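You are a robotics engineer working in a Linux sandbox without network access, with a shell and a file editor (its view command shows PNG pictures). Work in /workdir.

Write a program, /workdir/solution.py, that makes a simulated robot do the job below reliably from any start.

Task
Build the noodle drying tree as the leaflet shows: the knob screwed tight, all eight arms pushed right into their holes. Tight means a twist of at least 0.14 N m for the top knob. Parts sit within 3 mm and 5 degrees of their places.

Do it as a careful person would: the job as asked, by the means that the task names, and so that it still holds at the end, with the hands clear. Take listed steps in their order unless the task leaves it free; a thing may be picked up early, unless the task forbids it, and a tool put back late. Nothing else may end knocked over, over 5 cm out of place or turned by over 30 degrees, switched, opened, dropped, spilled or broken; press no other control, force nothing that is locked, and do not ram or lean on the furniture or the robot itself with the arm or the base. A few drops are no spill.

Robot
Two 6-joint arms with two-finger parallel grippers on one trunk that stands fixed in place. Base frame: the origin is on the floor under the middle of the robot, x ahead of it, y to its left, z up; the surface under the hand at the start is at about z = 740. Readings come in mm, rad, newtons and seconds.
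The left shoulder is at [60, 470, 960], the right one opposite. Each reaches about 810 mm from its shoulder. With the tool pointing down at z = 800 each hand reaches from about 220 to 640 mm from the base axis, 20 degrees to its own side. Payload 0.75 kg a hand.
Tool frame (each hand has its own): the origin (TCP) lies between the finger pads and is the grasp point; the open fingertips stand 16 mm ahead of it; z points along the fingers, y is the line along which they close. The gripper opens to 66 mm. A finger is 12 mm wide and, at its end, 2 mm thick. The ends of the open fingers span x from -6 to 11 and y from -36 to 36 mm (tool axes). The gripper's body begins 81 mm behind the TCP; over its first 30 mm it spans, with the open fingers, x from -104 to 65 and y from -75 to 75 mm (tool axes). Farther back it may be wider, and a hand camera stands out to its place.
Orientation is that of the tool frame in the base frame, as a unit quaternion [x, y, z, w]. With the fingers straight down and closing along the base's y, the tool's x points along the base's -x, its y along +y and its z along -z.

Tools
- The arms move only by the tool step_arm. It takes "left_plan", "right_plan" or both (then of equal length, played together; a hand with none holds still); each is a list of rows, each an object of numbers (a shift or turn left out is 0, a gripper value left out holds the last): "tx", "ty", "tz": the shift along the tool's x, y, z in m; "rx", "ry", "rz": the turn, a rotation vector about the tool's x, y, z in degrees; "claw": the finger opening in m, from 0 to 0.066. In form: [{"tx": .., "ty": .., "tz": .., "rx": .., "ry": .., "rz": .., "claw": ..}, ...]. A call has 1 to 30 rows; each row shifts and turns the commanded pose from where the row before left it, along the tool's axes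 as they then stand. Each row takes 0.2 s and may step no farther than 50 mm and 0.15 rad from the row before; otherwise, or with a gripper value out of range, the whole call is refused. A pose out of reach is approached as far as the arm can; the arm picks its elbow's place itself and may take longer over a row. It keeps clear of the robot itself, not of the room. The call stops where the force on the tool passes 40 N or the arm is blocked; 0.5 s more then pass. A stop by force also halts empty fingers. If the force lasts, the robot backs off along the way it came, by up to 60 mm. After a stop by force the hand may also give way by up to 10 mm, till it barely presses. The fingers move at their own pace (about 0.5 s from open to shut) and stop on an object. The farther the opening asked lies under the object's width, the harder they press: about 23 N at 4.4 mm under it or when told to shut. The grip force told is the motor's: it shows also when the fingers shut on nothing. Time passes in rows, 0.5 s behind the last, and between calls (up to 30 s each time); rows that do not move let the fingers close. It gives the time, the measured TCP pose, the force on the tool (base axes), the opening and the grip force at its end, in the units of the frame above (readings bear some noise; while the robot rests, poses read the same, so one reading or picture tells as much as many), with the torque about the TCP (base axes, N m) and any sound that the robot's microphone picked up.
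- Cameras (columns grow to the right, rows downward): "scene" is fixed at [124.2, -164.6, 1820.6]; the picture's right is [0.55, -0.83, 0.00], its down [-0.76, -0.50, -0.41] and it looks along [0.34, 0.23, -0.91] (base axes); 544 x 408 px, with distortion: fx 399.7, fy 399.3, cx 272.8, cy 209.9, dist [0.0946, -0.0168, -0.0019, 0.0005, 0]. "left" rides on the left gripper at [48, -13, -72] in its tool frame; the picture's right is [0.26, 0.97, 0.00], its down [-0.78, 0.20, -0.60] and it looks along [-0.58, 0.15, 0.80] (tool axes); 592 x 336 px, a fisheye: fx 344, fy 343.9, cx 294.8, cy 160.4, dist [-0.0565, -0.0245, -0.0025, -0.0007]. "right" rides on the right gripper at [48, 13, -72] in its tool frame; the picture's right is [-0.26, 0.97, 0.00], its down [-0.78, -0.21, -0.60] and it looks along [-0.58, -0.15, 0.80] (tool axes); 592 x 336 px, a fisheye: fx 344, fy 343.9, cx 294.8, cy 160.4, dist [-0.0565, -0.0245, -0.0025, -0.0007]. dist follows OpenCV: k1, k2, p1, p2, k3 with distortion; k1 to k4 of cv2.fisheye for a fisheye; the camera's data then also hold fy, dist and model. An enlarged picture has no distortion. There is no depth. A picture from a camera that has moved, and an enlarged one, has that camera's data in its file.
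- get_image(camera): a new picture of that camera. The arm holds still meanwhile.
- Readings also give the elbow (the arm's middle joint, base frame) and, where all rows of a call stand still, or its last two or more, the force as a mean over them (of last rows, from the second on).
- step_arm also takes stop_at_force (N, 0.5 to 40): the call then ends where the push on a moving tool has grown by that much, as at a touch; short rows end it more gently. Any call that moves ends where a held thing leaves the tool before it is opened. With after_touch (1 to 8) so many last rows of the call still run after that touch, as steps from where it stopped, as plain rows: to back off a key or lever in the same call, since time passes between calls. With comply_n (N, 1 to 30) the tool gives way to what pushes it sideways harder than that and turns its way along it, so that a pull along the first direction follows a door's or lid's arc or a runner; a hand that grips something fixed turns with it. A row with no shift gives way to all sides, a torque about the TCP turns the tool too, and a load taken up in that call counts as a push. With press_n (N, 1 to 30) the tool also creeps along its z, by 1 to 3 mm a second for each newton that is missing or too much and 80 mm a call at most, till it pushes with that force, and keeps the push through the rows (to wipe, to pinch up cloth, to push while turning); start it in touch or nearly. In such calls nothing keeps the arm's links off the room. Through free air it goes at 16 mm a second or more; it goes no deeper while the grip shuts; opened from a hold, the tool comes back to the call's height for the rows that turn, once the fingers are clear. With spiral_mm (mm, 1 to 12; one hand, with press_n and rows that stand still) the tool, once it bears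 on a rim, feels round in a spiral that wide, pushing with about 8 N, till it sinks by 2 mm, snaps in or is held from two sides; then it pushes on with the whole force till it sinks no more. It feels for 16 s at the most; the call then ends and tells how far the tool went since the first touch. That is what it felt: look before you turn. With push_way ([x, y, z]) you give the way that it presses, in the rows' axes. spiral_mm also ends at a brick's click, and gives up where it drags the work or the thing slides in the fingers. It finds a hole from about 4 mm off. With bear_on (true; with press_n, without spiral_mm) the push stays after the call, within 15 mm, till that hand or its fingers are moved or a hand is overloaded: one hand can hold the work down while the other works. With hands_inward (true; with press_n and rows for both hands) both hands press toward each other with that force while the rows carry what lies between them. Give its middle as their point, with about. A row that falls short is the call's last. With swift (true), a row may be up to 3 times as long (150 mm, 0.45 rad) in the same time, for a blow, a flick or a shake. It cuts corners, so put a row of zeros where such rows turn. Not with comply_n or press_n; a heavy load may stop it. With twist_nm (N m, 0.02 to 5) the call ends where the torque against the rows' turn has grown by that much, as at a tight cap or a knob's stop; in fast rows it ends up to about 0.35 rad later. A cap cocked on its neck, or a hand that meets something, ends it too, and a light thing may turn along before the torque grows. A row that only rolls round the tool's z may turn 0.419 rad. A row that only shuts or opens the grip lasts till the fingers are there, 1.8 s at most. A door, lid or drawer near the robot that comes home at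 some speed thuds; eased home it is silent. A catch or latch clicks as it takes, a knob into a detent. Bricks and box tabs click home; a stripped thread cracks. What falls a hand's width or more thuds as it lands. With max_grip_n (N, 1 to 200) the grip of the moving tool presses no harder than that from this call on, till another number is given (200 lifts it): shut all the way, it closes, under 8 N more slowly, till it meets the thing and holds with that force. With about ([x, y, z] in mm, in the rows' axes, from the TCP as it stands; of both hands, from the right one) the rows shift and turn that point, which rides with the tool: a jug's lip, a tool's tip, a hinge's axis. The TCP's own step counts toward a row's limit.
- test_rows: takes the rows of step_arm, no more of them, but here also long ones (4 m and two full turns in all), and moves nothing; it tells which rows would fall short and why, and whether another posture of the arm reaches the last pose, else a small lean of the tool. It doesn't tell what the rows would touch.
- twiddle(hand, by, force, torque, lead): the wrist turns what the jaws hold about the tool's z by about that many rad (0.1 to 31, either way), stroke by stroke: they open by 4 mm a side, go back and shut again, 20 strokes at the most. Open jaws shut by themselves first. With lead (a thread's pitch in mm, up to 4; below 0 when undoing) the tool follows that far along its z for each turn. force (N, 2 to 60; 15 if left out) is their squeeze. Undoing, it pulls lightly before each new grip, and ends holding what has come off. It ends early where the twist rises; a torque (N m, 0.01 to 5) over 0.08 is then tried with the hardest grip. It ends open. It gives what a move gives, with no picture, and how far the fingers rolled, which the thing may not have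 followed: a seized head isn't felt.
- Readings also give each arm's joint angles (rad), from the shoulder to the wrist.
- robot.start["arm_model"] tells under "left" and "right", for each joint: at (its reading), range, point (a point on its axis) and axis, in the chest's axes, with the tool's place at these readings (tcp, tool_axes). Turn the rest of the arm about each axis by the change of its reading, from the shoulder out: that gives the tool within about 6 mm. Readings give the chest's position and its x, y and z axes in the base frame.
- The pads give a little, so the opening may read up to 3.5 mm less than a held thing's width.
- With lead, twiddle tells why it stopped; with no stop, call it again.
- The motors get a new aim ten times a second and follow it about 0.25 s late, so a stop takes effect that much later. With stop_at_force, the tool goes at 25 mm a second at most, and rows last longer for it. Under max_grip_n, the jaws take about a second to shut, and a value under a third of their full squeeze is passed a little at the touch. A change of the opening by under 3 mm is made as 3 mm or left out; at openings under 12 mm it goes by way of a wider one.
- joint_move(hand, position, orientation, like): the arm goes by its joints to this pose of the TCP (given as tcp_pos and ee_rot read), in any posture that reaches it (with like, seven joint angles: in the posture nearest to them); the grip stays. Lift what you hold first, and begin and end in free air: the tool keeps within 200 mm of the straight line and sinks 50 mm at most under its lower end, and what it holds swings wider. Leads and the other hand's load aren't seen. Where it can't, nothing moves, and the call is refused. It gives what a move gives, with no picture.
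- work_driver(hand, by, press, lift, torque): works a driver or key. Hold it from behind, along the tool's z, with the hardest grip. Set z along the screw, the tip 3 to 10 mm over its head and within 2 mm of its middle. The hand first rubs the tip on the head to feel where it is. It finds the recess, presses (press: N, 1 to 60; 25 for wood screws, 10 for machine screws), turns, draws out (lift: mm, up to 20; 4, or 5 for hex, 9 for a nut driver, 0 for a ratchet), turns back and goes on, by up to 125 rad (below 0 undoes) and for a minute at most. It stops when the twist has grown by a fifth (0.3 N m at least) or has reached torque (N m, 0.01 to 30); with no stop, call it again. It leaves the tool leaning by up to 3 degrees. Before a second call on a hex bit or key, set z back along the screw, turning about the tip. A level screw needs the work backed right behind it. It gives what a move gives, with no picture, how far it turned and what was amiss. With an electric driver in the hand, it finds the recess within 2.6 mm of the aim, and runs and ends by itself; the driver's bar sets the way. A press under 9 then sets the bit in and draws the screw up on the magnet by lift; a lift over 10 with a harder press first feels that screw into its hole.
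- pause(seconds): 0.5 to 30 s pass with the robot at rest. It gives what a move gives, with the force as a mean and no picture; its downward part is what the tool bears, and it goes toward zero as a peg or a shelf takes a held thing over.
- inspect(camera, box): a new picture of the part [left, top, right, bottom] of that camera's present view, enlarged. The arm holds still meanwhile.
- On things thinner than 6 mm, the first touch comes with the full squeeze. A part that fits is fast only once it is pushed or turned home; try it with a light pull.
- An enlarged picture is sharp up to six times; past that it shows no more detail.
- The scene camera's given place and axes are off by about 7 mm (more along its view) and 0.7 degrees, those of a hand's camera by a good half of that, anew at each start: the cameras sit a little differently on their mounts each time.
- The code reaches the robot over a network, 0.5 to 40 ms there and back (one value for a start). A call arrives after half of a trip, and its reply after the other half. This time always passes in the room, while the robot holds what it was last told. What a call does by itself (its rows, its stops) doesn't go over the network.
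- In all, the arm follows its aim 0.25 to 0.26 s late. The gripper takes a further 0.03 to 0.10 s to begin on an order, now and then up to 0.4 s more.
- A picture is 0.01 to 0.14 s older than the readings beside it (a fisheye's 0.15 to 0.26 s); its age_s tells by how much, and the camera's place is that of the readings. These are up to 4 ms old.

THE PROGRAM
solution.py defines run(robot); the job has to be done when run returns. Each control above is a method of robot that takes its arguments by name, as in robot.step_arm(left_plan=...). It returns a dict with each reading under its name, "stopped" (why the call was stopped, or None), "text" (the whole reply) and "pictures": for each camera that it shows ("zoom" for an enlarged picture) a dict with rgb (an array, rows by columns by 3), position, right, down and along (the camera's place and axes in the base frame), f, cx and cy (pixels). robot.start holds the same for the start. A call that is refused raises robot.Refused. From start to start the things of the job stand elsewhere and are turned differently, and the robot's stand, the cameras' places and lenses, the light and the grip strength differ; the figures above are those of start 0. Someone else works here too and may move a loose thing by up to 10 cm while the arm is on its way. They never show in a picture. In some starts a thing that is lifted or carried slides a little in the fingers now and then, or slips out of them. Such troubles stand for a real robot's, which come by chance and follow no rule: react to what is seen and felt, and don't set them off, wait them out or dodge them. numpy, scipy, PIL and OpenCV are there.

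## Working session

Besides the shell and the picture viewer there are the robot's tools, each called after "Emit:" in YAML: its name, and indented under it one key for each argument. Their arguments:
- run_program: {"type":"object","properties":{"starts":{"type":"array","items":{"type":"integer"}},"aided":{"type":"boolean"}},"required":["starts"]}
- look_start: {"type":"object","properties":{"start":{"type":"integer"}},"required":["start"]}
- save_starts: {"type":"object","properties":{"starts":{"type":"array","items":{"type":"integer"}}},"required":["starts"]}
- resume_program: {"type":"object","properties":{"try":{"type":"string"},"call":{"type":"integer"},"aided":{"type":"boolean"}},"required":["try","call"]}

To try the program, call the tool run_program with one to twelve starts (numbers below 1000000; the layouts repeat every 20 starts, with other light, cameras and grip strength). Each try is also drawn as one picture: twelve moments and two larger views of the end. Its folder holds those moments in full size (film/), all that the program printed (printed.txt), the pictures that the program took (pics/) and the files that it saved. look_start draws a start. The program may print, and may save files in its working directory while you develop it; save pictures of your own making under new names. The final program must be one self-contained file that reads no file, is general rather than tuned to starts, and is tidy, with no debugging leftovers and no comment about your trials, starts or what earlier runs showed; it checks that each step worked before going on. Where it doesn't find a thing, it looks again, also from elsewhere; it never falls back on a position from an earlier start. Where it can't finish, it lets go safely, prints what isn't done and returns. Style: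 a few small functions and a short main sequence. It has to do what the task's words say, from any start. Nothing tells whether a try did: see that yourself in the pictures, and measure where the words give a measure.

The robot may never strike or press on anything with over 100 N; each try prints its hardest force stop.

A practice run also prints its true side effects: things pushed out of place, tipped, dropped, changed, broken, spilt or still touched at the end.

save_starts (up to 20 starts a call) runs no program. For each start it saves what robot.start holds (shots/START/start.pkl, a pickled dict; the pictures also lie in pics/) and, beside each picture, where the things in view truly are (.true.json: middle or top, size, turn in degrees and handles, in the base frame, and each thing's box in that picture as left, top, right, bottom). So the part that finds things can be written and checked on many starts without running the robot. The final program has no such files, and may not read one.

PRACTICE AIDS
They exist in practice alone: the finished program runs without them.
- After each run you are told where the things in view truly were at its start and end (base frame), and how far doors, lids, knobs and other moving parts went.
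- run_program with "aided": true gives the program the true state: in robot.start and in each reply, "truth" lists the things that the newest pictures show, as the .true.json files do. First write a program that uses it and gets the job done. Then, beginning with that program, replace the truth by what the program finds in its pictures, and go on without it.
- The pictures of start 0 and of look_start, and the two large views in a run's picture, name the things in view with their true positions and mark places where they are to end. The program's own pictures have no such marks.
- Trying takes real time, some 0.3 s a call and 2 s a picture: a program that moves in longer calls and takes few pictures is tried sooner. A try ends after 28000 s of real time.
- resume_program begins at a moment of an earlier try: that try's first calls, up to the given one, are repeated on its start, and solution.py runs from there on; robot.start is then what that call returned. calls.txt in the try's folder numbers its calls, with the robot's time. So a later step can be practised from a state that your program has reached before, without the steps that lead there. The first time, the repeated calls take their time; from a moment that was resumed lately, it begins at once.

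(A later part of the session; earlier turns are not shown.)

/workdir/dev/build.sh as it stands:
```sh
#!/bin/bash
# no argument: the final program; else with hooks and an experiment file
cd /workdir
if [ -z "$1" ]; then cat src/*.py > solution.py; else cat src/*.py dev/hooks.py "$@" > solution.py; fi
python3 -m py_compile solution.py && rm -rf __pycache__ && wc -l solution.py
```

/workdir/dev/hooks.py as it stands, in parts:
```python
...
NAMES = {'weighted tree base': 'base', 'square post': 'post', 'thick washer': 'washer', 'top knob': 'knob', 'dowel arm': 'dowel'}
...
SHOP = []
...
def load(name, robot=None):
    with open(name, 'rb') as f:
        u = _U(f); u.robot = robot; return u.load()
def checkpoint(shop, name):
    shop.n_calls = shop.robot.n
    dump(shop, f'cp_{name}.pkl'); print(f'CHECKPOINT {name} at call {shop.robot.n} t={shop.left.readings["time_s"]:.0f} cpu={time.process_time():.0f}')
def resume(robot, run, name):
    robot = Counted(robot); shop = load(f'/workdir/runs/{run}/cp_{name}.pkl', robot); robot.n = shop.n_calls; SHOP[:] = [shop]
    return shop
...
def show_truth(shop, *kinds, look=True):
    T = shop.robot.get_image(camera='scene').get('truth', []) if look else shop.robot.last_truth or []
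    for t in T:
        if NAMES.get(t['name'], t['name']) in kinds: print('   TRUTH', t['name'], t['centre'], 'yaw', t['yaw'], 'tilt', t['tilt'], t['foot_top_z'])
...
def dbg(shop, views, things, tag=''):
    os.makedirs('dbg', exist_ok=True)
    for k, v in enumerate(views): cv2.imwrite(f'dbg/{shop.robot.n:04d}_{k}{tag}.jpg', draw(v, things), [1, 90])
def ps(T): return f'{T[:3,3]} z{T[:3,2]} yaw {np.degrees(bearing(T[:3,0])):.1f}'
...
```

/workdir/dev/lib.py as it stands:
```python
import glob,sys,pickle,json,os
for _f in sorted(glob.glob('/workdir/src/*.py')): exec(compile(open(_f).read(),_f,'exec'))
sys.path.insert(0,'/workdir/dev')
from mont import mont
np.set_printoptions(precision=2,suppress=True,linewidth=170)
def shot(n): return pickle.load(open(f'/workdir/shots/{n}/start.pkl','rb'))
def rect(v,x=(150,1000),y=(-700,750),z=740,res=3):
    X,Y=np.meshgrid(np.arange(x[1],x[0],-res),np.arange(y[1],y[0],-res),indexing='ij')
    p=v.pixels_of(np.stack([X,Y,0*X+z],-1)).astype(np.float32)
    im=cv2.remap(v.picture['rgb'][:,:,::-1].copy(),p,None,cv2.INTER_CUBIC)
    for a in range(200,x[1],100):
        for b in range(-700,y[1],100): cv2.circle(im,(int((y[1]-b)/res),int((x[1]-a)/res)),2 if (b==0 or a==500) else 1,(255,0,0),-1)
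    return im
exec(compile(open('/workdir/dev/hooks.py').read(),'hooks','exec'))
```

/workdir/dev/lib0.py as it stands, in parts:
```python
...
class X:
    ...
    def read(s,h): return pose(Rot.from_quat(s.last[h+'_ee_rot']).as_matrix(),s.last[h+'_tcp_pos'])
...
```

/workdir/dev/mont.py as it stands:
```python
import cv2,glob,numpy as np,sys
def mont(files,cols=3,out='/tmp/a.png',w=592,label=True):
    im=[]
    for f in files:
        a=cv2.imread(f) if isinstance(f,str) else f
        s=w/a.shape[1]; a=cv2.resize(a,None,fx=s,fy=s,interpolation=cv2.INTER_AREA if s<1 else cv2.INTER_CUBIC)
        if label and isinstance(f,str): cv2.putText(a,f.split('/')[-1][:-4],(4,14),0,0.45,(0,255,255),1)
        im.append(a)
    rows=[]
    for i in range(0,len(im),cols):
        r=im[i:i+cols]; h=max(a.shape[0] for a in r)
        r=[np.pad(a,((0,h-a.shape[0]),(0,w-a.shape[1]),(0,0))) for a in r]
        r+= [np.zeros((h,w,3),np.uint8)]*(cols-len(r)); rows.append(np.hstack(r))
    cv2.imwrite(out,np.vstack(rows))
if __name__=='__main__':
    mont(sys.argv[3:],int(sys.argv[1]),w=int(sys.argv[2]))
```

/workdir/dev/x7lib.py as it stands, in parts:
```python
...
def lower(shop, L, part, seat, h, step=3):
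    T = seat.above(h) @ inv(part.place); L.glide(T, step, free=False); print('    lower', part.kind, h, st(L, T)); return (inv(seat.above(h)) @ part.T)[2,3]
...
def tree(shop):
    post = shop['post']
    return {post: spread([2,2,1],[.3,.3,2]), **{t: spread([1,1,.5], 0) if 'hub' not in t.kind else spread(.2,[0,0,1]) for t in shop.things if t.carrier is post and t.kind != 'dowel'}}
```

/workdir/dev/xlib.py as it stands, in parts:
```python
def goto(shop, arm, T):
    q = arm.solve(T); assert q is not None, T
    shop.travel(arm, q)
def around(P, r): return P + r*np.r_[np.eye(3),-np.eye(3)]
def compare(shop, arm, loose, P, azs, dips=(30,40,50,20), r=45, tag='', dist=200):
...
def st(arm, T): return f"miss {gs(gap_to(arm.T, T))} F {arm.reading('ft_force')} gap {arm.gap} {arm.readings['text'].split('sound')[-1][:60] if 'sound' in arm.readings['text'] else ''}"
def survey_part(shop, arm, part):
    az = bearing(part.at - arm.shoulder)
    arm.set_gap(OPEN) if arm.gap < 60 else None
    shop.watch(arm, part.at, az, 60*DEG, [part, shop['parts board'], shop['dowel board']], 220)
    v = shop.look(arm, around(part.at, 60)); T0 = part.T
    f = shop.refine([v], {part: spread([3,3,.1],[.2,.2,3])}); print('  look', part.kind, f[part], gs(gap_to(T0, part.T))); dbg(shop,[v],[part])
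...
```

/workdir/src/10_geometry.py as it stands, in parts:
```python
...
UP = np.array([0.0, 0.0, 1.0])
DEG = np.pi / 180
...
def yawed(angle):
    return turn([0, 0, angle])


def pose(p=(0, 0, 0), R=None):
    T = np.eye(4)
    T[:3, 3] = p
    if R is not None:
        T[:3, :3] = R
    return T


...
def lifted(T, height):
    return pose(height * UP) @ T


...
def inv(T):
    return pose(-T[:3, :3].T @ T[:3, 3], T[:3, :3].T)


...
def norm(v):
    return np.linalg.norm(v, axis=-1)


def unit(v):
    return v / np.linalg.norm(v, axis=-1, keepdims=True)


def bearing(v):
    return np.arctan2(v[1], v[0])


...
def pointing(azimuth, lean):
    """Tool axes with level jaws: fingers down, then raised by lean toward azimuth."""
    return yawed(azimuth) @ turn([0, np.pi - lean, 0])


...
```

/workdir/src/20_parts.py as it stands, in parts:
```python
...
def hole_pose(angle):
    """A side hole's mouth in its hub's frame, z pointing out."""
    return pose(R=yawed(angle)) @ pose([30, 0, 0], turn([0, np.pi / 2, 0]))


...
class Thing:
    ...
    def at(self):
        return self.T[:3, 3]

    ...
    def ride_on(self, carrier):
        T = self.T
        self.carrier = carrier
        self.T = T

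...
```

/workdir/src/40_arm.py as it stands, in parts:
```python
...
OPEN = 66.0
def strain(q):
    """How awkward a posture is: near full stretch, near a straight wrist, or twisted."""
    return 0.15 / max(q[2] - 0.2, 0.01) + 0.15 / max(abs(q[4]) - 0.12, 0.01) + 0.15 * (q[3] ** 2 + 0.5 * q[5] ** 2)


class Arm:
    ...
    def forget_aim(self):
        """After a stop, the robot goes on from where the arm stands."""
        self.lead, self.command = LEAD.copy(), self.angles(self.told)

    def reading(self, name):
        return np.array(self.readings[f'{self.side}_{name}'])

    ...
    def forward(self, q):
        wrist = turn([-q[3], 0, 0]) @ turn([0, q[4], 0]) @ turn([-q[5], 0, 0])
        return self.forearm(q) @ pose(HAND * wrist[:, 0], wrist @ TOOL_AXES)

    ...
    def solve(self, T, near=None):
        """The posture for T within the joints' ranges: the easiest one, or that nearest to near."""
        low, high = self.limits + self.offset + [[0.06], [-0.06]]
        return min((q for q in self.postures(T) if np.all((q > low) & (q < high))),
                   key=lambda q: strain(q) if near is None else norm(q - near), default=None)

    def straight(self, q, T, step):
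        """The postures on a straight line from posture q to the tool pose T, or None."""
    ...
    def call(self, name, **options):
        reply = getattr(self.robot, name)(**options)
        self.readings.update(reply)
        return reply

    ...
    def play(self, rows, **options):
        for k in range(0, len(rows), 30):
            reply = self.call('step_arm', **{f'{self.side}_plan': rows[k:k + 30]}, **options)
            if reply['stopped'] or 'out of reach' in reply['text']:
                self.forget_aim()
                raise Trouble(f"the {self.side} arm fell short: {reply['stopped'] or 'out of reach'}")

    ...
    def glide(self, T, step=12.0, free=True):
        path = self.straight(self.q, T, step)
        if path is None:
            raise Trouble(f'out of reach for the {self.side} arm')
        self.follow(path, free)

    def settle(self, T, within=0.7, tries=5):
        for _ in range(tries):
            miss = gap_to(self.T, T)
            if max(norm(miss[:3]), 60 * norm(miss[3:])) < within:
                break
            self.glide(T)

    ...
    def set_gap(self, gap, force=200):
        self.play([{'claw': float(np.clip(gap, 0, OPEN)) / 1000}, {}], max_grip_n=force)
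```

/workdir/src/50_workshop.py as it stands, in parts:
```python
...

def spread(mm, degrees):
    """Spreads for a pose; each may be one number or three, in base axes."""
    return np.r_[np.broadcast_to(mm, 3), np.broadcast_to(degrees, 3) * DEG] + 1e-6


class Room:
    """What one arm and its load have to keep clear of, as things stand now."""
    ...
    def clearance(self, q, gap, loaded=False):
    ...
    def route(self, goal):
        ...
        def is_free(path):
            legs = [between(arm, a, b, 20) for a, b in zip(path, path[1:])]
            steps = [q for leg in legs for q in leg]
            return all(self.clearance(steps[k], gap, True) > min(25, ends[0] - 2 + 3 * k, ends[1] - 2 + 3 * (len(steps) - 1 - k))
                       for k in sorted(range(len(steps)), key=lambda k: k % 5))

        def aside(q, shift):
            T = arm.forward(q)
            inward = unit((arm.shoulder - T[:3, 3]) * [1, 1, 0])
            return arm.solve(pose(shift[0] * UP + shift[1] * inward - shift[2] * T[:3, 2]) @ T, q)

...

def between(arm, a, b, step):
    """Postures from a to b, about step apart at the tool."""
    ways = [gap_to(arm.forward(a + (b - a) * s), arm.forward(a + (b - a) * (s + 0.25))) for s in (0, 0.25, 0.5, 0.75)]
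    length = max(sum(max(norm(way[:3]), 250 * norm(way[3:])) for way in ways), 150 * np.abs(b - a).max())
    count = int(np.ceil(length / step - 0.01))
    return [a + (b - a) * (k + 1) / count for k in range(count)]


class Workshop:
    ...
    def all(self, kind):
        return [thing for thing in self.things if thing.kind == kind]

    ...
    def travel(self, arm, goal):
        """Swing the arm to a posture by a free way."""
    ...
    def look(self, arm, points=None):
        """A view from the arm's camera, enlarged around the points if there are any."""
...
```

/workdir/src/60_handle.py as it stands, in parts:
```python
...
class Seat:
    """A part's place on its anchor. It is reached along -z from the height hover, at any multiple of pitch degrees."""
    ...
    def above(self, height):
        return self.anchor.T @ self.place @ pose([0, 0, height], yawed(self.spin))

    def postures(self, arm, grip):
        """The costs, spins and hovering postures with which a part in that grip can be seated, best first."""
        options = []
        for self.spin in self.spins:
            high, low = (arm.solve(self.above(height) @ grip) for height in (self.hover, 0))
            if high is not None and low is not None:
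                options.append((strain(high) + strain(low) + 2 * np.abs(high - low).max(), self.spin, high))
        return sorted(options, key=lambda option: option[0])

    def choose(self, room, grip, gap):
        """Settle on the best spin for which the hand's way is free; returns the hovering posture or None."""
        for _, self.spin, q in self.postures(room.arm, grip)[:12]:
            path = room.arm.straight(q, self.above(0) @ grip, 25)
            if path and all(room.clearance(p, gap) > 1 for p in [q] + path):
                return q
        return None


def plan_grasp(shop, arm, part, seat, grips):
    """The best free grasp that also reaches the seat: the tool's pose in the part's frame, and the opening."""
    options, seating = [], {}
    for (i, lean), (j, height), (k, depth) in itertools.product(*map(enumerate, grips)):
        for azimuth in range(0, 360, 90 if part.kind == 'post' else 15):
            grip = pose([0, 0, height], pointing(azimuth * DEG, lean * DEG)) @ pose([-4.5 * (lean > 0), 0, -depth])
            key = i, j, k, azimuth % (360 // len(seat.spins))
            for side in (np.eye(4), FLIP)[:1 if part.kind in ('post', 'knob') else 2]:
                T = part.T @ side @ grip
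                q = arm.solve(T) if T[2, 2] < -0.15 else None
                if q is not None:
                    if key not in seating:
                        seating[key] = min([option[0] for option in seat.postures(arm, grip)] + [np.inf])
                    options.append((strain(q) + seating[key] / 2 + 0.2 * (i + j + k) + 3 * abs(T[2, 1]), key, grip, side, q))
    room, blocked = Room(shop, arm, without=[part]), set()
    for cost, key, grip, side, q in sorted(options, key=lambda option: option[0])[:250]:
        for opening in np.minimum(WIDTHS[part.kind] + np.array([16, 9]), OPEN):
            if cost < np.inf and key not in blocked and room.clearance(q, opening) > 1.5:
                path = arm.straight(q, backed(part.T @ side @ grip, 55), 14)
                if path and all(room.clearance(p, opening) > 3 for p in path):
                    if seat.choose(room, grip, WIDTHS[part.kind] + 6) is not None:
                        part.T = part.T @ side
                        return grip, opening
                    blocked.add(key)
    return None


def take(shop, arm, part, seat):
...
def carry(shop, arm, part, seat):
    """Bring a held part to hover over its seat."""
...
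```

```bash
cd /workdir; cut -c1-190 runs/021_start4/printed.txt | head -60
```

```text
    entry miss [ 0.98 -0.76  3.  ] [-0.08 -0.24 -0.12] F [ 15.8 -17.    5.4] gap 28.8 
    lower knob 7.0 miss [-1.01  1.04  0.67] [ 0.54  0.38 -0.11] F [ 0.5 -0.6  1.3] gap 28.8 
   TRUTH square post [396.0, 94.0, 863.0] yaw -163.0 tilt 1 [748.0, 977.0]
   TRUTH top knob [397.0, 93.0, 991.0] yaw -27.0 tilt 0 [976.0, 1006.0]
    lower knob 4.0 miss [-0.02 -0.26 -1.11] [ 0.05  0.08 -0.11] F [-3.7  4.7  1.9] gap 28.8 
   TRUTH square post [396.0, 95.0, 862.0] yaw -163.0 tilt 0 [748.0, 977.0]
   TRUTH top knob [396.0, 94.0, 990.0] yaw -27.0 tilt 0 [975.0, 1005.0]
start pos [396.57  95.16 999.62] q5 0.10 lag -0.42 M [-0.19 -0.19 -0.01] F [-2.6  2.4  2.7] 28.8 33.1 None 
 turn pos [396.67  93.76 999.83] q5 -1.26 lag -0.90 M [0.22 0.41 0.  ] F [ 7.  -6.9  3. ] 28.8 33.1 None 
 turn pos [397.07  93.76 999.64] q5 -2.67 lag -0.57 M [ 0.03 -0.04  0.05] F [ 8.5 -9.3  3.7] 28.8 32.9 None 
   TRUTH weighted tree base [396.0, 96.0, 756.0] yaw -72.0 tilt 0 [740.0, 772.0]
   TRUTH square post [396.0, 95.0, 863.0] yaw -164.0 tilt 1 [748.0, 977.0]
   TRUTH top knob [395.0, 93.0, 990.0] yaw 173.0 tilt 1 [975.0, 1004.0]
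regrip pos [395.97  95.87 998.51] q5 2.81 lag -0.33 M [-0.15 -0.14 -0.05] F [-3.8  3.3 -0.5] 28.6 33.5 None 
 turn pos [396.17  95.77 998.62] q5 1.44 lag -0.82 M [0.17 0.12 0.08] F [ 5.  -5.6  2.9] 28.6 32.8 None 
 turn pos [396.07  95.97 998.72] q5 0.04 lag -0.90 M [-0.05 -0.11  0.03] F [ 2.1 -2.3  0.1] 28.6 32.7 None 
 turn pos [396.07  95.57 997.82] q5 -1.36 lag -0.70 M [-0.03 -0.16  0.06] F [ 1.1 -2.6  0.6] 28.6 33.2 None 
 turn pos [396.17  95.77 998.72] q5 -2.76 lag -0.75 M [-0.08 -0.23  0.06] F [-5.4  6.1  0.1] 28.6 33.1 None 
   TRUTH weighted tree base [396.0, 96.0, 756.0] yaw -72.0 tilt 0 [740.0, 772.0]
   TRUTH square post [396.0, 95.0, 864.0] yaw -164.0 tilt 0 [749.0, 978.0]
   TRUTH top knob [397.0, 94.0, 990.0] yaw -146.0 tilt 0 [975.0, 1005.0]
regrip pos [396.77  95.17 999.93] q5 2.81 lag -0.14 M [-0.18 -0.19 -0.02] F [-8.7  8.7 -0.8] 27.7 33.1 None 
 turn pos [396.47  94.87 999.43] q5 1.44 lag -0.80 M [-0.11 -0.21  0.06] F [-0.7 -0.2  0.5] 27.7 32.5 None 
 turn pos [396.47  94.57 999.33] q5 0.04 lag -0.68 M [-0.13 -0.18  0.06] F [ 0.3 -1.  -0.8] 27.7 33.1 None 
 turn pos [396.37  94.47 999.03] q5 -1.35 lag -1.00 M [0.23 0.41 0.03] F [ 11.2 -11.2   7.3] 27.7 32.9 None 
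 turn pos [396.47  94.77 999.03] q5 -2.76 lag -0.58 M [-0.11 -0.07  0.06] F [-3.4  2.7  1. ] 27.7 33.0 None 
   TRUTH weighted tree base [396.0, 96.0, 756.0] yaw -72.0 tilt 0 [740.0, 772.0]
   TRUTH square post [395.0, 95.0, 863.0] yaw -164.0 tilt 0 [748.0, 977.0]
   TRUTH top knob [395.0, 94.0, 988.0] yaw -99.0 tilt 0 [973.0, 1003.0]
regrip pos [396.57  94.87 997.93] q5 2.81 lag -0.16 M [0.02 0.05 0.01] F [0.7 0.3 0.3] 27.7 32.7 None 
 turn pos [396.17  94.97 997.72] q5 1.44 lag -0.79 M [-0.02 -0.1   0.09] F [-2.6  1.1  0.6] 27.7 32.9 None 
 turn pos [395.96  94.67 997.73] q5 0.04 lag -0.92 M [0.08 0.29 0.04] F [ 4.5 -4.   1.7] 27.7 32.6 None 
 turn pos [395.06  95.17 997.92] q5 -1.36 lag -0.98 M [-0.19 -0.22  0.03] F [-9.4  9.7 -2. ] 27.7 32.9 None 
 turn pos [395.67  95.37 998.52] q5 -2.76 lag -0.96 M [-0.08 -0.21  0.06] F [-10.7  11.9  -3.1] 27.7 32.9 None 
   TRUTH weighted tree base [396.0, 96.0, 756.0] yaw -72.0 tilt 0 [740.0, 772.0]
   TRUTH square post [395.0, 95.0, 864.0] yaw -164.0 tilt 0 [749.0, 978.0]
   TRUTH top knob [394.0, 95.0, 988.0] yaw -60.0 tilt 1 [974.0, 1003.0]
regrip pos [397.26  94.37 995.04] q5 2.82 lag -0.26 M [0.08 0.06 0.03] F [ 4.5 -5.3  0.7] 28.0 33.3 None 
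 turn pos [396.86  94.67 994.83] q5 1.45 lag -0.97 M [-0.01 -0.04  0.05] F [ 4.6 -4.8  0.7] 27.7 32.7 None 
 turn pos [396.86  94.27 994.94] q5 0.05 lag -0.85 M [0.15 0.3  0.06] F [ 8.1 -9.3  3.8] 27.7 32.5 None 
 turn pos [396.16  94.87 994.83] q5 -1.35 lag -1.02 M [-0.05  0.12  0.03] F [-2.1  2.8 -0.3] 27.7 32.8 None 
 turn pos [396.66  94.37 994.84] q5 -2.75 lag -0.75 M [-0.14 -0.16  0.03] F [-2.6  2.2  0.3] 27.7 32.7 None 
   TRUTH weighted tree base [396.0, 96.0, 756.0] yaw -72.0 tilt 0 [740.0, 772.0]
   TRUTH square post [395.0, 95.0, 863.0] yaw -164.0 tilt 1 [748.0, 978.0]
   TRUTH top knob [394.0, 94.0, 987.0] yaw -22.0 tilt 1 [972.0, 1001.0]
regrip pos [397.26  94.48 993.64] q5 2.82 lag -0.12 M [ 0.05  0.04 -0.01] F [ 4.8 -6.8  1.5] 28.0 33.2 None 
 turn pos [396.76  94.48 993.54] q5 1.45 lag -0.96 M [-0.05 -0.02  0.02] F [-3.2  2.7 -0.5] 28.0 32.8 None 
 turn pos [396.36  94.08 993.64] q5 0.05 lag -0.92 M [0.19 0.29 0.04] F [ 5.9 -8.   2.7] 28.0 33.2 None 
 turn pos [396.26  95.58 995.03] q5 -1.35 lag -1.01 M [0.22 0.36 0.02] F [-1.3  2.7  0.1] 27.7 33.6 None 
 turn pos [397.26  94.37 995.14] q5 -2.75 lag -0.74 M [ 0.06 -0.01  0.06] F [-0.3 -0.4 -0.5] 27.7 33.0 None 
   TRUTH weighted tree base [396.0, 96.0, 756.0] yaw -72.0 tilt 0 [740.0, 772.0]
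   TRUTH square post [395.0, 95.0, 864.0] yaw -164.0 tilt 1 [750.0, 979.0]
   TRUTH top knob [394.0, 94.0, 987.0] yaw 15.0 tilt 1 [973.0, 1002.0]
regrip pos [397.16  95.48 994.75] q5 2.81 lag -0.13 M [ 0.14  0.06 -0.02] F [  8.5 -10.    3.9] 28.6 33.0 None 
 turn pos [396.26  95.48 994.84] q5 1.44 lag -0.74 M [-0.05  0.04  0.06] F [-3.1  2.9 -0.2] 28.6 33.5 None 
 turn pos [395.76  95.28 994.94] q5 0.04 lag -0.79 M [0.02 0.22 0.05] F [-2.5  3.   0.6] 28.6 33.1 None 
 turn pos [396.36  95.58 994.84] q5 -1.36 lag -0.52 M [0.25 0.36 0.  ] F [ 8.2 -8.6  5.3] 28.0 32.6 None 
 turn pos [396.76  95.28 994.75] q5 -2.77 lag -0.36 M [-0.21 -0.23  0.1 ] F [-1.9  2.1  0.8] 27.7 32.9 None 
   TRUTH weighted tree base [396.0, 96.0, 756.0] yaw -72.0 tilt 0 [740.0, 772.0]
   TRUTH square post [395.0, 95.0, 863.0] yaw -164.0 tilt 0 [748.0, 978.0]
```

```bash
cd /workdir
cat > dev/x10.py <<'E'
def dtruth(shop, P):
    T = shop.robot.get_image(camera='scene')['truth']
    for t in T:
        n = NAMES.get(t['name'], t['name'])
        if n in ('base', 'post', 'red hub') or (n == 'dowel' and t['centre'][2] > 800): print('      T', n, t['centre'], 'yaw', t['yaw'], 'tilt', t['tilt'], end=';')
    print()
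def run(robot):
    shop = resume(robot, '021_start4', 'tight'); L, R = shop.left, shop.right
    knob, post, hub = shop['knob'], shop['post'], shop['dark hub']
    L.play([dict(rz=2.0)]*5); print(L.reading('moment')); L.play([dict(rz=-2.0)]*2); print(L.reading('moment')); L.forget_aim(); dtruth(shop, 0)
    post.T = pose([396,95.5,862.5], yawed(-73*DEG)); knob.ride_on(post); knob.T = pose([396,95.5,984])
    L.set_gap(45); L.glide(lifted(L.T, 40)); L.set_gap(0)
    L.glide(lifted(L.T, -12), 3); L.call('step_arm', left_plan=[{}]*20, press_n=30); print('press', L.T[:3,3], L.reading('ft_force')); dtruth(shop, 0); show_truth(shop, 'post'); L.forget_aim()
    L.glide(lifted(L.T, 50), free=False); L.set_gap(OPEN)
    goto(shop, L, pose([330,330,1000], pointing(-.3,0)))
    d = max(shop.all('dowel'), key=lambda d: d.at[1])
    angle = min(np.arange(4)*np.pi/2, key=lambda a: (hub.T @ hole_pose(a))[1,2])
    seat = Seat(hub, hole_pose(angle) @ pose([0,0,50]), 28, 15); seat.entry = 20; shop.seat = seat; shop.d = d
    survey_part(shop, R, d); take(shop, R, d, seat); print('gap', R.gap, ps(d.place)); carry(shop, R, d, seat); print(ps(R.T))
    P = (hub.T @ hole_pose(angle))[:3,3]; az = bearing(-seat.above(0)[:3,2])
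    compare(shop, R, {d: spread(3,3), **tree(shop)}, P, (az+80*DEG, az-100*DEG), dips=(25,), tag='dowel', r=55)
    checkpoint(shop, 'dowel')
    T = seat.above(seat.entry + 3) @ inv(d.place); R.glide(T, 3); R.settle(T, .6); print('    entry', st(R, T))
    for h in (17, 14, 11, 8, 5, 2, -1, -4, -7):
        lower(shop, R, d, seat, h, 1.5); dtruth(shop, 0)
    dbg(shop, [shop.look(L, around(P, 55))], [d, hub])
E
dev/build.sh dev/xlib.py dev/x7lib.py dev/x10.py
```

```text
1093 solution.py
```

Emit:
resume_program:
  try: "021_start4"
  call: 408
  aided: true

```text
start 4: the program crashed; ended at 673 s after 28 calls; force stops 1, the hardest at 40 N; side effects: hw tree arm0 is still touched; picture: runs/022_start4/film.png
truly, at the start (base frame, mm): weighted tree base middle [475.0, 81.0, 756.0], turned -72.0 degrees; square post middle [438.0, 475.0, 765.0], turned -90.0 degrees; long sleeve middle [534.0, 373.0, 798.0], turned 19.0 degrees; dark hub middle [347.0, 398.0, 760.0], turned -56.0 degrees; short sleeve middle [603.0, 213.0, 760.0], turned -155.0 degrees; red hub middle [347.0, 259.0, 760.0], turned -84.0 degrees; thick washer middle [457.0, 528.0, 744.0], turned 23.0 degrees; dowel arm middle [478.0, -88.0, 762.0], turned 1.0 degrees; dowel arm middle [479.0, -123.0, 762.0], turned 1.0 degrees; dowel arm middle [479.0, -158.0, 762.0], turned 1.0 degrees; dowel arm middle [480.0, -193.0, 762.0], turned 1.0 degrees; dowel arm middle [481.0, -228.0, 762.0], turned 1.0 degrees; dowel arm middle [481.0, -263.0, 762.0], turned 1.0 degrees; dowel arm middle [482.0, -298.0, 762.0], turned 1.0 degrees; dowel arm middle [482.0, -333.0, 762.0], turned 1.0 degrees; top knob middle [487.0, 323.0, 762.0], turned -6.0 degrees
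truly, at the end (base frame, mm): weighted tree base middle [396.0, 96.0, 756.0], turned -72.0 degrees; long sleeve middle [396.0, 95.0, 822.0], turned -24.0 degrees; dark hub middle [396.0, 95.0, 884.0], turned -74.0 degrees; red hub middle [395.0, 95.0, 948.0], turned 16.0 degrees; thick washer middle [396.0, 94.0, 965.0], turned -109.0 degrees; dowel arm middle [478.0, -87.0, 810.0], turned 2.0 degrees; dowel arm middle [479.0, -123.0, 762.0], turned 1.0 degrees; dowel arm middle [479.0, -158.0, 762.0], turned 1.0 degrees; dowel arm middle [480.0, -193.0, 762.0], turned 1.0 degrees; dowel arm middle [481.0, -228.0, 762.0], turned 1.0 degrees; dowel arm middle [481.0, -263.0, 762.0], turned 1.0 degrees; dowel arm middle [482.0, -298.0, 762.0], turned 1.0 degrees; dowel arm middle [482.0, -333.0, 762.0], turned 1.0 degrees; top knob middle [395.0, 94.0, 984.0], turned -28.0 degrees; dowel board middle [480.0, -211.0, 751.0], turned -89.0 degrees; hub board middle [435.0, 360.0, 751.0], turned -90.0 degrees
[-0.18 -0.22  0.36]
[-0.27 -0.34  0.01]
      T base [396.0, 96.0, 756.0] yaw -72.0 tilt 0;      T red hub [394.0, 95.0, 948.0] yaw 16.0 tilt 0;
press [ 400.89   90.51 1015.27] [ 3.4 -2.9  5.1]
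      T base [396.0, 96.0, 756.0] yaw -72.0 tilt 0;      T red hub [399.0, 90.0, 948.0] yaw 16.0 tilt 2;
  look dowel 0.9190814029733556 [0.11 1.7  0.1 ] [-0.    0.01  0.02]
gap 7.6 [ 6.8  -0.7   7.14] z[-0.87 -0.   -0.49] yaw -180.0
Traceback (most recent call last):
  File "solution.py", line 1086, in run
    survey_part(shop, R, d); take(shop, R, d, seat); print('gap', R.gap, ps(d.place)); carry(shop, R, d, seat); print(ps(R.T))
                                                                                       ~~~~~^^^^^^^^^^^^^^^^^^
  File "solution.py", line 914, in carry
    shop.travel(arm, q)
    ~~~~~~~~~~~^^^^^^^^
  File "solution.py", line 734, in travel
    raise Trouble(f'no free way for the {arm.side} arm')
<run_path>.Trouble: no free way for the right arm
```

```bash
cd /workdir; tail -28 runs/022_start4/calls.txt; python3 dev/mont.py 2 600 runs/022_start4/dbg/* $(ls runs/022_start4/film/* | tail -3)
```

```text
409 628.1 s step_arm
410 629.0 s step_arm
411 629.1 s get_image
412 630.6 s step_arm
413 632.4 s step_arm
414 633.5 s step_arm
415 635.5 s step_arm
416 638.9 s step_arm
417 638.9 s get_image
418 639.0 s get_image
419 640.9 s step_arm
420 643.1 s step_arm
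421 647.1 s step_arm
422 650.8 s step_arm
423 650.8 s inspect
424 657.6 s step_arm
425 658.3 s step_arm
426 659.5 s step_arm
427 661.0 s step_arm
428 662.1 s step_arm
429 663.3 s step_arm
430 664.4 s step_arm
431 665.6 s step_arm
432 667.5 s step_arm
433 668.6 s step_arm
434 669.8 s step_arm
435 670.9 s step_arm
436 672.9 s step_arm
```

View /tmp/a.png

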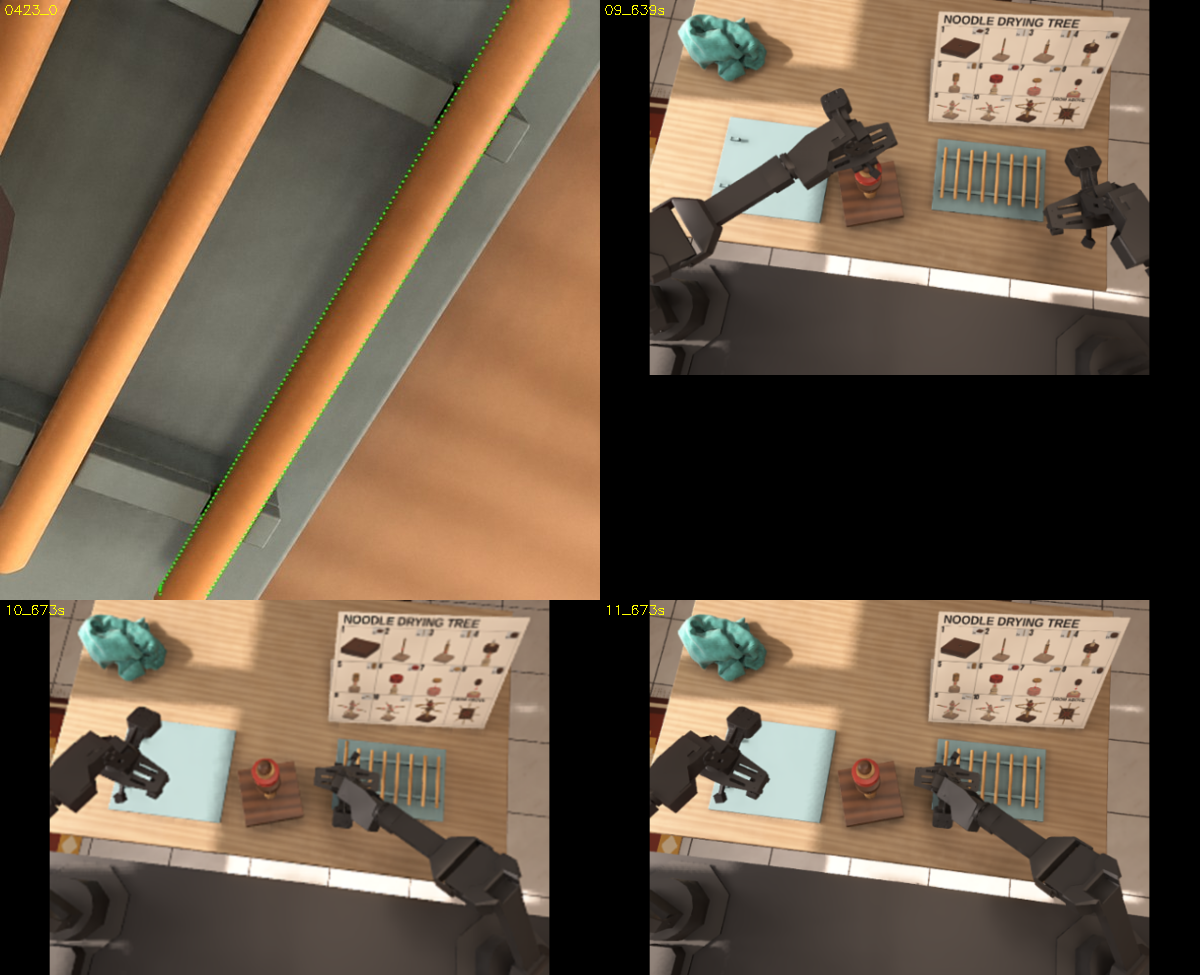

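```bash
cd /workdir; cat > dev/guard.py <<'E'
_run = run
def run(robot):
    try: _run(robot)
    except Exception:
        if SHOP: checkpoint(SHOP[0], 'crash')
        raise
E
sed -i 's#dev/hooks.py "$@" >#dev/hooks.py "$@" dev/guard.py >#' dev/build.sh
python3 - <<'E'
s=open('/workdir/dev/x10.py').read()
s=s.replace("L.set_gap(45); L.glide(lifted(L.T, 40)); L.set_gap(0)\n","L.set_gap(45)\n")
import re
s=re.sub(r"    L.glide\(lifted\(L.T, -12\).*\n","",s)
open('/workdir/dev/x10.py','w').write(s)
E
dev/build.sh dev/xlib.py dev/x7lib.py dev/x10.py
```

```text
1098 solution.py
```

Emit:
resume_program:
  try: "021_start4"
  call: 408
  aided: true

```text
start 4: the program crashed; ended at 664 s after 21 calls; force stops 0; side effects: hw tree arm0 is still touched; picture: runs/023_start4/film.png
truly, at the start (base frame, mm): weighted tree base middle [475.0, 81.0, 756.0], turned -72.0 degrees; square post middle [438.0, 475.0, 765.0], turned -90.0 degrees; long sleeve middle [534.0, 373.0, 798.0], turned 19.0 degrees; dark hub middle [347.0, 398.0, 760.0], turned -56.0 degrees; short sleeve middle [603.0, 213.0, 760.0], turned -155.0 degrees; red hub middle [347.0, 259.0, 760.0], turned -84.0 degrees; thick washer middle [457.0, 528.0, 744.0], turned 23.0 degrees; dowel arm middle [478.0, -88.0, 762.0], turned 1.0 degrees; dowel arm middle [479.0, -123.0, 762.0], turned 1.0 degrees; dowel arm middle [479.0, -158.0, 762.0], turned 1.0 degrees; dowel arm middle [480.0, -193.0, 762.0], turned 1.0 degrees; dowel arm middle [481.0, -228.0, 762.0], turned 1.0 degrees; dowel arm middle [481.0, -263.0, 762.0], turned 1.0 degrees; dowel arm middle [482.0, -298.0, 762.0], turned 1.0 degrees; dowel arm middle [482.0, -333.0, 762.0], turned 1.0 degrees; top knob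 middle [487.0, 323.0, 762.0], turned -6.0 degrees
truly, at the end (base frame, mm): weighted tree base middle [396.0, 96.0, 756.0], turned -72.0 degrees; long sleeve middle [396.0, 95.0, 822.0], turned -25.0 degrees; dark hub middle [396.0, 95.0, 884.0], turned -75.0 degrees; red hub middle [395.0, 95.0, 948.0], turned 16.0 degrees; thick washer middle [396.0, 94.0, 965.0], turned -109.0 degrees; dowel arm middle [478.0, -88.0, 812.0], turned 1.0 degrees; dowel arm middle [479.0, -121.0, 762.0], turned 1.0 degrees; dowel arm middle [480.0, -156.0, 762.0], turned 1.0 degrees; dowel arm middle [480.0, -191.0, 762.0], turned 1.0 degrees; dowel arm middle [480.0, -226.0, 762.0], turned 1.0 degrees; dowel arm middle [481.0, -262.0, 762.0], turned 1.0 degrees; dowel arm middle [482.0, -296.0, 762.0], turned 1.0 degrees; dowel arm middle [482.0, -331.0, 762.0], turned 1.0 degrees; top knob middle [395.0, 95.0, 984.0], turned -28.0 degrees; dowel board middle [480.0, -209.0, 751.0], turned -89.0 degrees; hub board middle [435.0, 360.0, 751.0], turned -90.0 degrees
[0.12 0.17 0.35]
[-0.21 -0.33  0.  ]
      T base [396.0, 96.0, 756.0] yaw -72.0 tilt 0;      T red hub [395.0, 95.0, 948.0] yaw 16.0 tilt 0;
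  look dowel 0.9377361148726352 [0.33 1.41 0.1 ] [ 0.   -0.04 -0.04]
gap 7.6 [2.93 0.9  8.06] z[-0.86 -0.   -0.51] yaw 179.5
CHECKPOINT crash at call 429 t=664 cpu=2
Traceback (most recent call last):
  File "solution.py", line 1095, in run
    try: _run(robot)
         ~~~~^^^^^^^
  File "solution.py", line 1085, in run
    survey_part(shop, R, d); take(shop, R, d, seat); print('gap', R.gap, ps(d.place)); carry(shop, R, d, seat); print(ps(R.T))
                                                                                       ~~~~~^^^^^^^^^^^^^^^^^^
  File "solution.py", line 914, in carry
    shop.travel(arm, q)
    ~~~~~~~~~~~^^^^^^^^
  File "solution.py", line 734, in travel
    raise Trouble(f'no free way for the {arm.side} arm')
<run_path>.Trouble: no free way for the right arm
```

```bash
cd /workdir; cat > /tmp/f3.py <<'E'
exec(open('/workdir/dev/lib.py').read())
shop=load('runs/023_start4/cp_crash.pkl'); R=shop.right; seat=shop.seat; d=shop.d
room=Room(shop,R)
for c,s,q in seat.postures(R, inv(d.place)): print('%.2f'%c, np.degrees(s).round(), q, R.forward(q)[:3,2], room.clearance(q,R.gap), room.clearance(q,R.gap,True))
q=seat.choose(room, inv(d.place), R.gap+6); print(R.q,q)
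t=time.time()
print([round(room.clearance(p,R.gap,True)) for p in between(R,R.q,q,20)], time.time()-t)
E
python3 /tmp/f3.py
```

```text
0.80 120.0 [-0.9   1.    1.74 -0.   -1.61 -1.29] [0.57 0.7  0.43] 6.9171801530415 6.9171801530415
0.87 105.0 [-0.92  0.85  1.87 -0.08 -1.37 -1.4 ] [0.65 0.73 0.22] 24.882215442115694 8.11528831758092
0.99 90.0 [-0.93  0.71  1.94 -0.12 -1.07 -1.52] [ 0.68  0.74 -0.  ] 30.0 8.115288317580962
1.26 75.0 [-0.92  0.59  1.94 -0.11 -0.73 -1.64] [ 0.65  0.73 -0.23] 30.0 8.115288317580905
1.40 15.0 [-0.77  0.6   1.37 -0.53  0.77 -1.66] [ 0.06  0.55 -0.83] 30.0 8.115288317580962
1.45 0.0 [-0.73  0.75  1.09 -0.53  1.13 -1.82] [-0.15  0.48 -0.86] 30.0 8.115288317581062
1.97 30.0 [-0.81  0.52  1.59 -0.61  0.41 -1.46] [ 0.26  0.61 -0.75] 30.0 8.115288317581047
2.09 345.0 [-0.7   0.96  0.7  -0.59  1.51 -2.  ] [-0.37  0.42 -0.83] 30.0 8.115288317581019
2.26 60.0 [-0.9   0.51  1.88 -0.   -0.37 -1.85] [ 0.56  0.7  -0.44] 30.0 8.115288317581076
31.78 45.0 [-0.86  0.48  1.76 -1.68  0.11 -0.27] [ 0.43  0.66 -0.61] 30.0 8.115288317583548
[-0.89  0.7   1.44  0.61  0.73  1.88] [-0.9   1.    1.74 -0.   -1.61 -1.29]
[30, 30, 30, 26, 22, 17, 16, 21, 18, 20, 16, 12, 9, 5, 2, -1, -4, -7, -9, -11, -12, -13, -13, -13, -13, -12, -11, -9, -6, -3, -4, -4, -5, -10, -12, -8, -2, 4, 10, 10, 10, 12, 11, 9, 8, 7, 7, 8, 1, 3, 7] 0.11613726615905762
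```

```bash
cd /workdir; python3 - <<'E'
s=open('src/50_workshop.py').read()
a=s.index("        def aside(q, shift):"); b=s.index("def between(")
s=s[:a]+'''        def ways_out(q):
            """Postures to pass on leaving q: raised, drawn in, backed off, or with the arm tucked up."""
            T = arm.forward(q)
            inward = unit((arm.shoulder - T[:3, 3]) * [1, 1, 0])
            shifts = (70, 0, 0), (0, 0, 70), (150, 40, 0), (60, 0, 120), (230, 100, 0), (100, 180, 0)
            found = [(norm(s), arm.solve(pose(s[0] * UP + s[1] * inward - s[2] * T[:3, 2]) @ T, q)) for s in shifts]
            found = [(length, [q, p]) for length, p in found if p is not None]
            return [(0, [q])] + found + [(400 + length, way + [np.r_[q[0], TUCKED, q[3:]]]) for length, way in found[:2]]

        for (_, out), (_, back) in sorted(itertools.product(ways_out(start), ways_out(goal)), key=lambda p: p[0][0] + p[1][0]):
            if is_free(out + back[::-1]):
                return out + back[::-1]
        return None


'''+s[b:]
s=s.replace("def spread(mm, degrees):","TUCKED = -0.35, 1.5\n\n\ndef spread(mm, degrees):")
open('src/50_workshop.py','w').write(s)
s=open('src/60_handle.py').read()
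a=s.index("    def postures(self, arm, grip):"); b=s.index("def plan_grasp(")
s=s[:a]+'''    def postures(self, arm, grip):
        """The costs, spins and first postures with which a part in that grip can be seated, best first."""
        options = []
        for self.spin in self.spins:
            high, low = (arm.solve(self.above(height) @ grip) for height in (self.hover + 12, 0))
            if high is not None and low is not None:
                upward = max((self.above(0) @ grip)[2, 2] + 0.3, 0)
                options.append((strain(high) + strain(low) + 2 * np.abs(high - low).max() + 3 * upward, self.spin, high))
        return sorted(options, key=lambda option: option[0])

    def choose(self, room, grip, gap):
        """Settle on the best spin for which the hand's way is free; returns the first posture or None."""
        for _, self.spin, q in self.postures(room.arm, grip)[:12]:
            path = room.arm.straight(q, self.above(0) @ grip, 25)
            if path and all(room.clearance(p, gap) > 1 for p in [q] + path):
                return q
        return None


'''+s[b:]
s=s.replace("    shop.travel(arm, q)\n    arm.settle(seat.above(seat.hover) @ inv(part.place), 1.5)","    shop.travel(arm, q)\n    arm.glide(seat.above(seat.hover) @ inv(part.place), 4)\n    arm.settle(seat.above(seat.hover) @ inv(part.place), 1.5)")
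open('src/60_handle.py','w').write(s)
s=open('dev/x10.py').read()
a=s.index("    shop = resume"); b=s.index("    P = (hub.T")
s=s[:a]+'''    shop = resume(robot, '023_start4', 'crash'); L, R = shop.left, shop.right; seat, d, hub = shop.seat, shop.d, shop['dark hub']
    angle = min(np.arange(4)*np.pi/2, key=lambda a: (hub.T @ hole_pose(a))[1,2])
    carry(shop, R, d, seat); print(ps(R.T))
'''+s[b:]
open('dev/x11.py','w').write(s)
E
dev/build.sh dev/xlib.py dev/x7lib.py dev/x11.py
```

```text
1097 solution.py
```

Emit:
resume_program:
  try: "023_start4"
  call: 429
  aided: true

```text
start 4: the program ran to its end; ended at 731 s after 37 calls; force stops 0; side effects: hw tree arm0 is still touched; picture: runs/024_start4/film.png
truly, at the start (base frame, mm): weighted tree base middle [475.0, 81.0, 756.0], turned -72.0 degrees; square post middle [438.0, 475.0, 765.0], turned -90.0 degrees; long sleeve middle [534.0, 373.0, 798.0], turned 19.0 degrees; dark hub middle [347.0, 398.0, 760.0], turned -56.0 degrees; short sleeve middle [603.0, 213.0, 760.0], turned -155.0 degrees; red hub middle [347.0, 259.0, 760.0], turned -84.0 degrees; thick washer middle [457.0, 528.0, 744.0], turned 23.0 degrees; dowel arm middle [478.0, -88.0, 762.0], turned 1.0 degrees; dowel arm middle [479.0, -123.0, 762.0], turned 1.0 degrees; dowel arm middle [479.0, -158.0, 762.0], turned 1.0 degrees; dowel arm middle [480.0, -193.0, 762.0], turned 1.0 degrees; dowel arm middle [481.0, -228.0, 762.0], turned 1.0 degrees; dowel arm middle [481.0, -263.0, 762.0], turned 1.0 degrees; dowel arm middle [482.0, -298.0, 762.0], turned 1.0 degrees; dowel arm middle [482.0, -333.0, 762.0], turned 1.0 degrees; top knob middle [487.0, 323.0, 762.0], turned -6.0 degrees
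truly, at the end (base frame, mm): weighted tree base middle [396.0, 96.0, 756.0], turned -72.0 degrees; long sleeve middle [396.0, 100.0, 823.0], turned -25.0 degrees; dark hub middle [397.0, 106.0, 885.0], turned -72.0 degrees; short sleeve middle [397.0, 109.0, 917.0], turned 49.0 degrees; red hub middle [398.0, 111.0, 949.0], turned 18.0 degrees; thick washer middle [398.0, 112.0, 965.0], turned -107.0 degrees; dowel arm middle [428.0, 11.0, 875.0], turned 109.0 degrees; dowel arm middle [479.0, -121.0, 762.0], turned 1.0 degrees; dowel arm middle [480.0, -156.0, 762.0], turned 1.0 degrees; dowel arm middle [480.0, -191.0, 762.0], turned 1.0 degrees; dowel arm middle [480.0, -226.0, 762.0], turned 1.0 degrees; dowel arm middle [481.0, -262.0, 762.0], turned 1.0 degrees; dowel arm middle [482.0, -296.0, 762.0], turned 1.0 degrees; dowel arm middle [482.0, -331.0, 762.0], turned 1.0 degrees; top knob middle [398.0, 114.0, 984.0], turned -27.0 degrees; dowel board middle [480.0, -209.0, 751.0], turned -89.0 degrees
] yaw -104.5
    knob 0.00 [ 0.59 -0.1   0.92] [-0.07 -0.06 -1.48] [396.59  95.4  984.92] z[-0.  0.  1.] yaw -1.5
CHECKPOINT dowel at call 445 t=704 cpu=2
    entry miss [ 0.15  0.36 -0.23] [ 0.08  0.05 -0.07] F [7. 7. 2.] gap 7.6 
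    lower dowel 17 miss [-0.15  1.38  2.2 ] [ 0.16 -0.11  0.14] F [-11.9 -12.6   0.2] gap 7.6 
      T base [396.0, 96.0, 756.0] yaw -72.0 tilt 0;      T red hub [395.0, 98.0, 948.0] yaw 16.0 tilt 1;      T dowel [422.0, 0.0, 881.0] yaw 105.0 tilt 14;
    lower dowel 14 miss [-0.84  1.5   3.46] [ 0.26 -0.17  0.05] F [-10.9 -13.3   1.1] gap 7.6 
      T base [396.0, 96.0, 756.0] yaw -72.0 tilt 0;      T red hub [394.0, 101.0, 948.0] yaw 18.0 tilt 2;      T dowel [421.0, 3.0, 880.0] yaw 105.0 tilt 14;
    lower dowel 11 miss [-2.25  2.84  0.42] [0.26 0.01 0.25] F [ -6.8 -10.8  -3.5] gap 7.6 
      T base [396.0, 96.0, 756.0] yaw -72.0 tilt 0;      T red hub [395.0, 104.0, 949.0] yaw 18.0 tilt 3;      T dowel [422.0, 4.0, 883.0] yaw 105.0 tilt 14;
    lower dowel 8 miss [-3.4   5.22  3.51] [ 0.29 -0.46  0.71] F [ -8.8 -14.9   2.6] gap 7.6 
      T base [396.0, 96.0, 756.0] yaw -72.0 tilt 0;      T red hub [396.0, 104.0, 948.0] yaw 18.0 tilt 2;      T dowel [422.0, 5.0, 880.0] yaw 105.0 tilt 14;
    lower dowel 5 miss [-4.76  6.96  5.38] [ 0.52 -0.41  0.92] F [ -7.1 -13.    1.5] gap 7.6 
      T base [396.0, 96.0, 756.0] yaw -72.0 tilt 0;      T red hub [396.0, 106.0, 948.0] yaw 18.0 tilt 3;      T dowel [423.0, 6.0, 878.0] yaw 105.0 tilt 14;
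    lower dowel 2 miss [-7.12  8.87  5.84] [ 0.74 -0.26  0.79] F [ -7.9 -15.9   0.7] gap 7.6 
      T base [396.0, 96.0, 756.0] yaw -72.0 tilt 0;      T red hub [397.0, 107.0, 949.0] yaw 18.0 tilt 3;      T dowel [424.0, 7.0, 877.0] yaw 106.0 tilt 15;
    lower dowel -1 miss [-10.03   9.14   1.18] [0.58 0.64 0.5 ] F [ 2.  -6.6 -0.4] gap 7.6 
      T base [396.0, 96.0, 756.0] yaw -72.0 tilt 0;      T red hub [398.0, 110.0, 949.0] yaw 18.0 tilt 4;      T dowel [427.0, 9.0, 882.0] yaw 107.0 tilt 14;
    lower dowel -4 miss [-10.84  11.99   5.07] [0.86 0.34 0.79] F [ -7.8 -19.2   1.7] gap 7.6 
      T base [396.0, 96.0, 756.0] yaw -72.0 tilt 0;      T red hub [398.0, 110.0, 949.0] yaw 18.0 tilt 4;      T dowel [427.0, 9.0, 878.0] yaw 108.0 tilt 15;
    lower dowel -7 miss [-12.92  13.17   7.53] [1.12 0.07 0.96] F [ -4.6 -15.3   1.4] gap 7.6 
      T base [396.0, 96.0, 756.0] yaw -72.0 tilt 0;      T red hub [398.0, 111.0, 949.0] yaw 18.0 tilt 4;      T dowel [428.0, 11.0, 875.0] yaw 109.0 tilt 16;
```

```bash
cd /workdir; head -16 runs/024_start4/printed.txt; python3 dev/mont.py 2 700 runs/024_start4/dbg/*
```

```text
[427.59 -13.95 890.67] z[ 0.06  0.55 -0.83] yaw 116.1
   holder [427.61 -14.4  890.47] observer az -143.0
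   holder [428.11 -14.59 890.77] observer az 7.0
    dowel 0.89 [-1.06  0.64  2.34] [-0.14 -0.04  0.11] [427.26  -6.95 888.08] z[ 0.3  -0.95 -0.  ] yaw 17.5
    post 0.00 [ 0.72 -0.25  0.92] [-0.07 -0.06 -1.48] [396.72  95.25 863.42] z[-0.  0.  1.] yaw -74.5
    long sleeve 0.73 [0.64 1.68 0.92] [-0.07 -0.06 -1.48] [396.65  95.68 824.54] z[ 0.   -0.01  1.  ] yaw -2.3
    dark hub 0.40 [ 0.78 -0.21  0.67] [-0.07 -0.06 -1.62] [396.78  95.24 884.67] z[-0.  0.  1.] yaw -74.6
    short sleeve 0.51 [ 0.7  -0.26  1.27] [-0.07 -0.06 -1.48] [396.83  95.27 917.27] z[-0.  0.  1.] yaw 45.5
    red hub 0.64 [ 0.56 -0.24  1.15] [-0.07 -0.06 -1.68] [396.97  95.39 949.39] z[-0.  0.  1.] yaw 15.2
    washer 0.00 [ 0.61 -0.11  0.92] [-0.07 -0.06 -1.48] [396.01  95.46 965.05] z[-0.  0.  1.] yaw -104.5
    knob 0.00 [ 0.59 -0.1   0.92] [-0.07 -0.06 -1.48] [396.59  95.4  984.92] z[-0.  0.  1.] yaw -1.5
CHECKPOINT dowel at call 445 t=704 cpu=2
    entry miss [ 0.15  0.36 -0.23] [ 0.08  0.05 -0.07] F [7. 7. 2.] gap 7.6 
    lower dowel 17 miss [-0.15  1.38  2.2 ] [ 0.16 -0.11  0.14] F [-11.9 -12.6   0.2] gap 7.6 
      T base [396.0, 96.0, 756.0] yaw -72.0 tilt 0;      T red hub [395.0, 98.0, 948.0] yaw 16.0 tilt 1;      T dowel [422.0, 0.0, 881.0] yaw 105.0 tilt 14;
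    lower dowel 14 miss [-0.84  1.5   3.46] [ 0.26 -0.17  0.05] F [-10.9 -13.3   1.1] gap 7.6 
```

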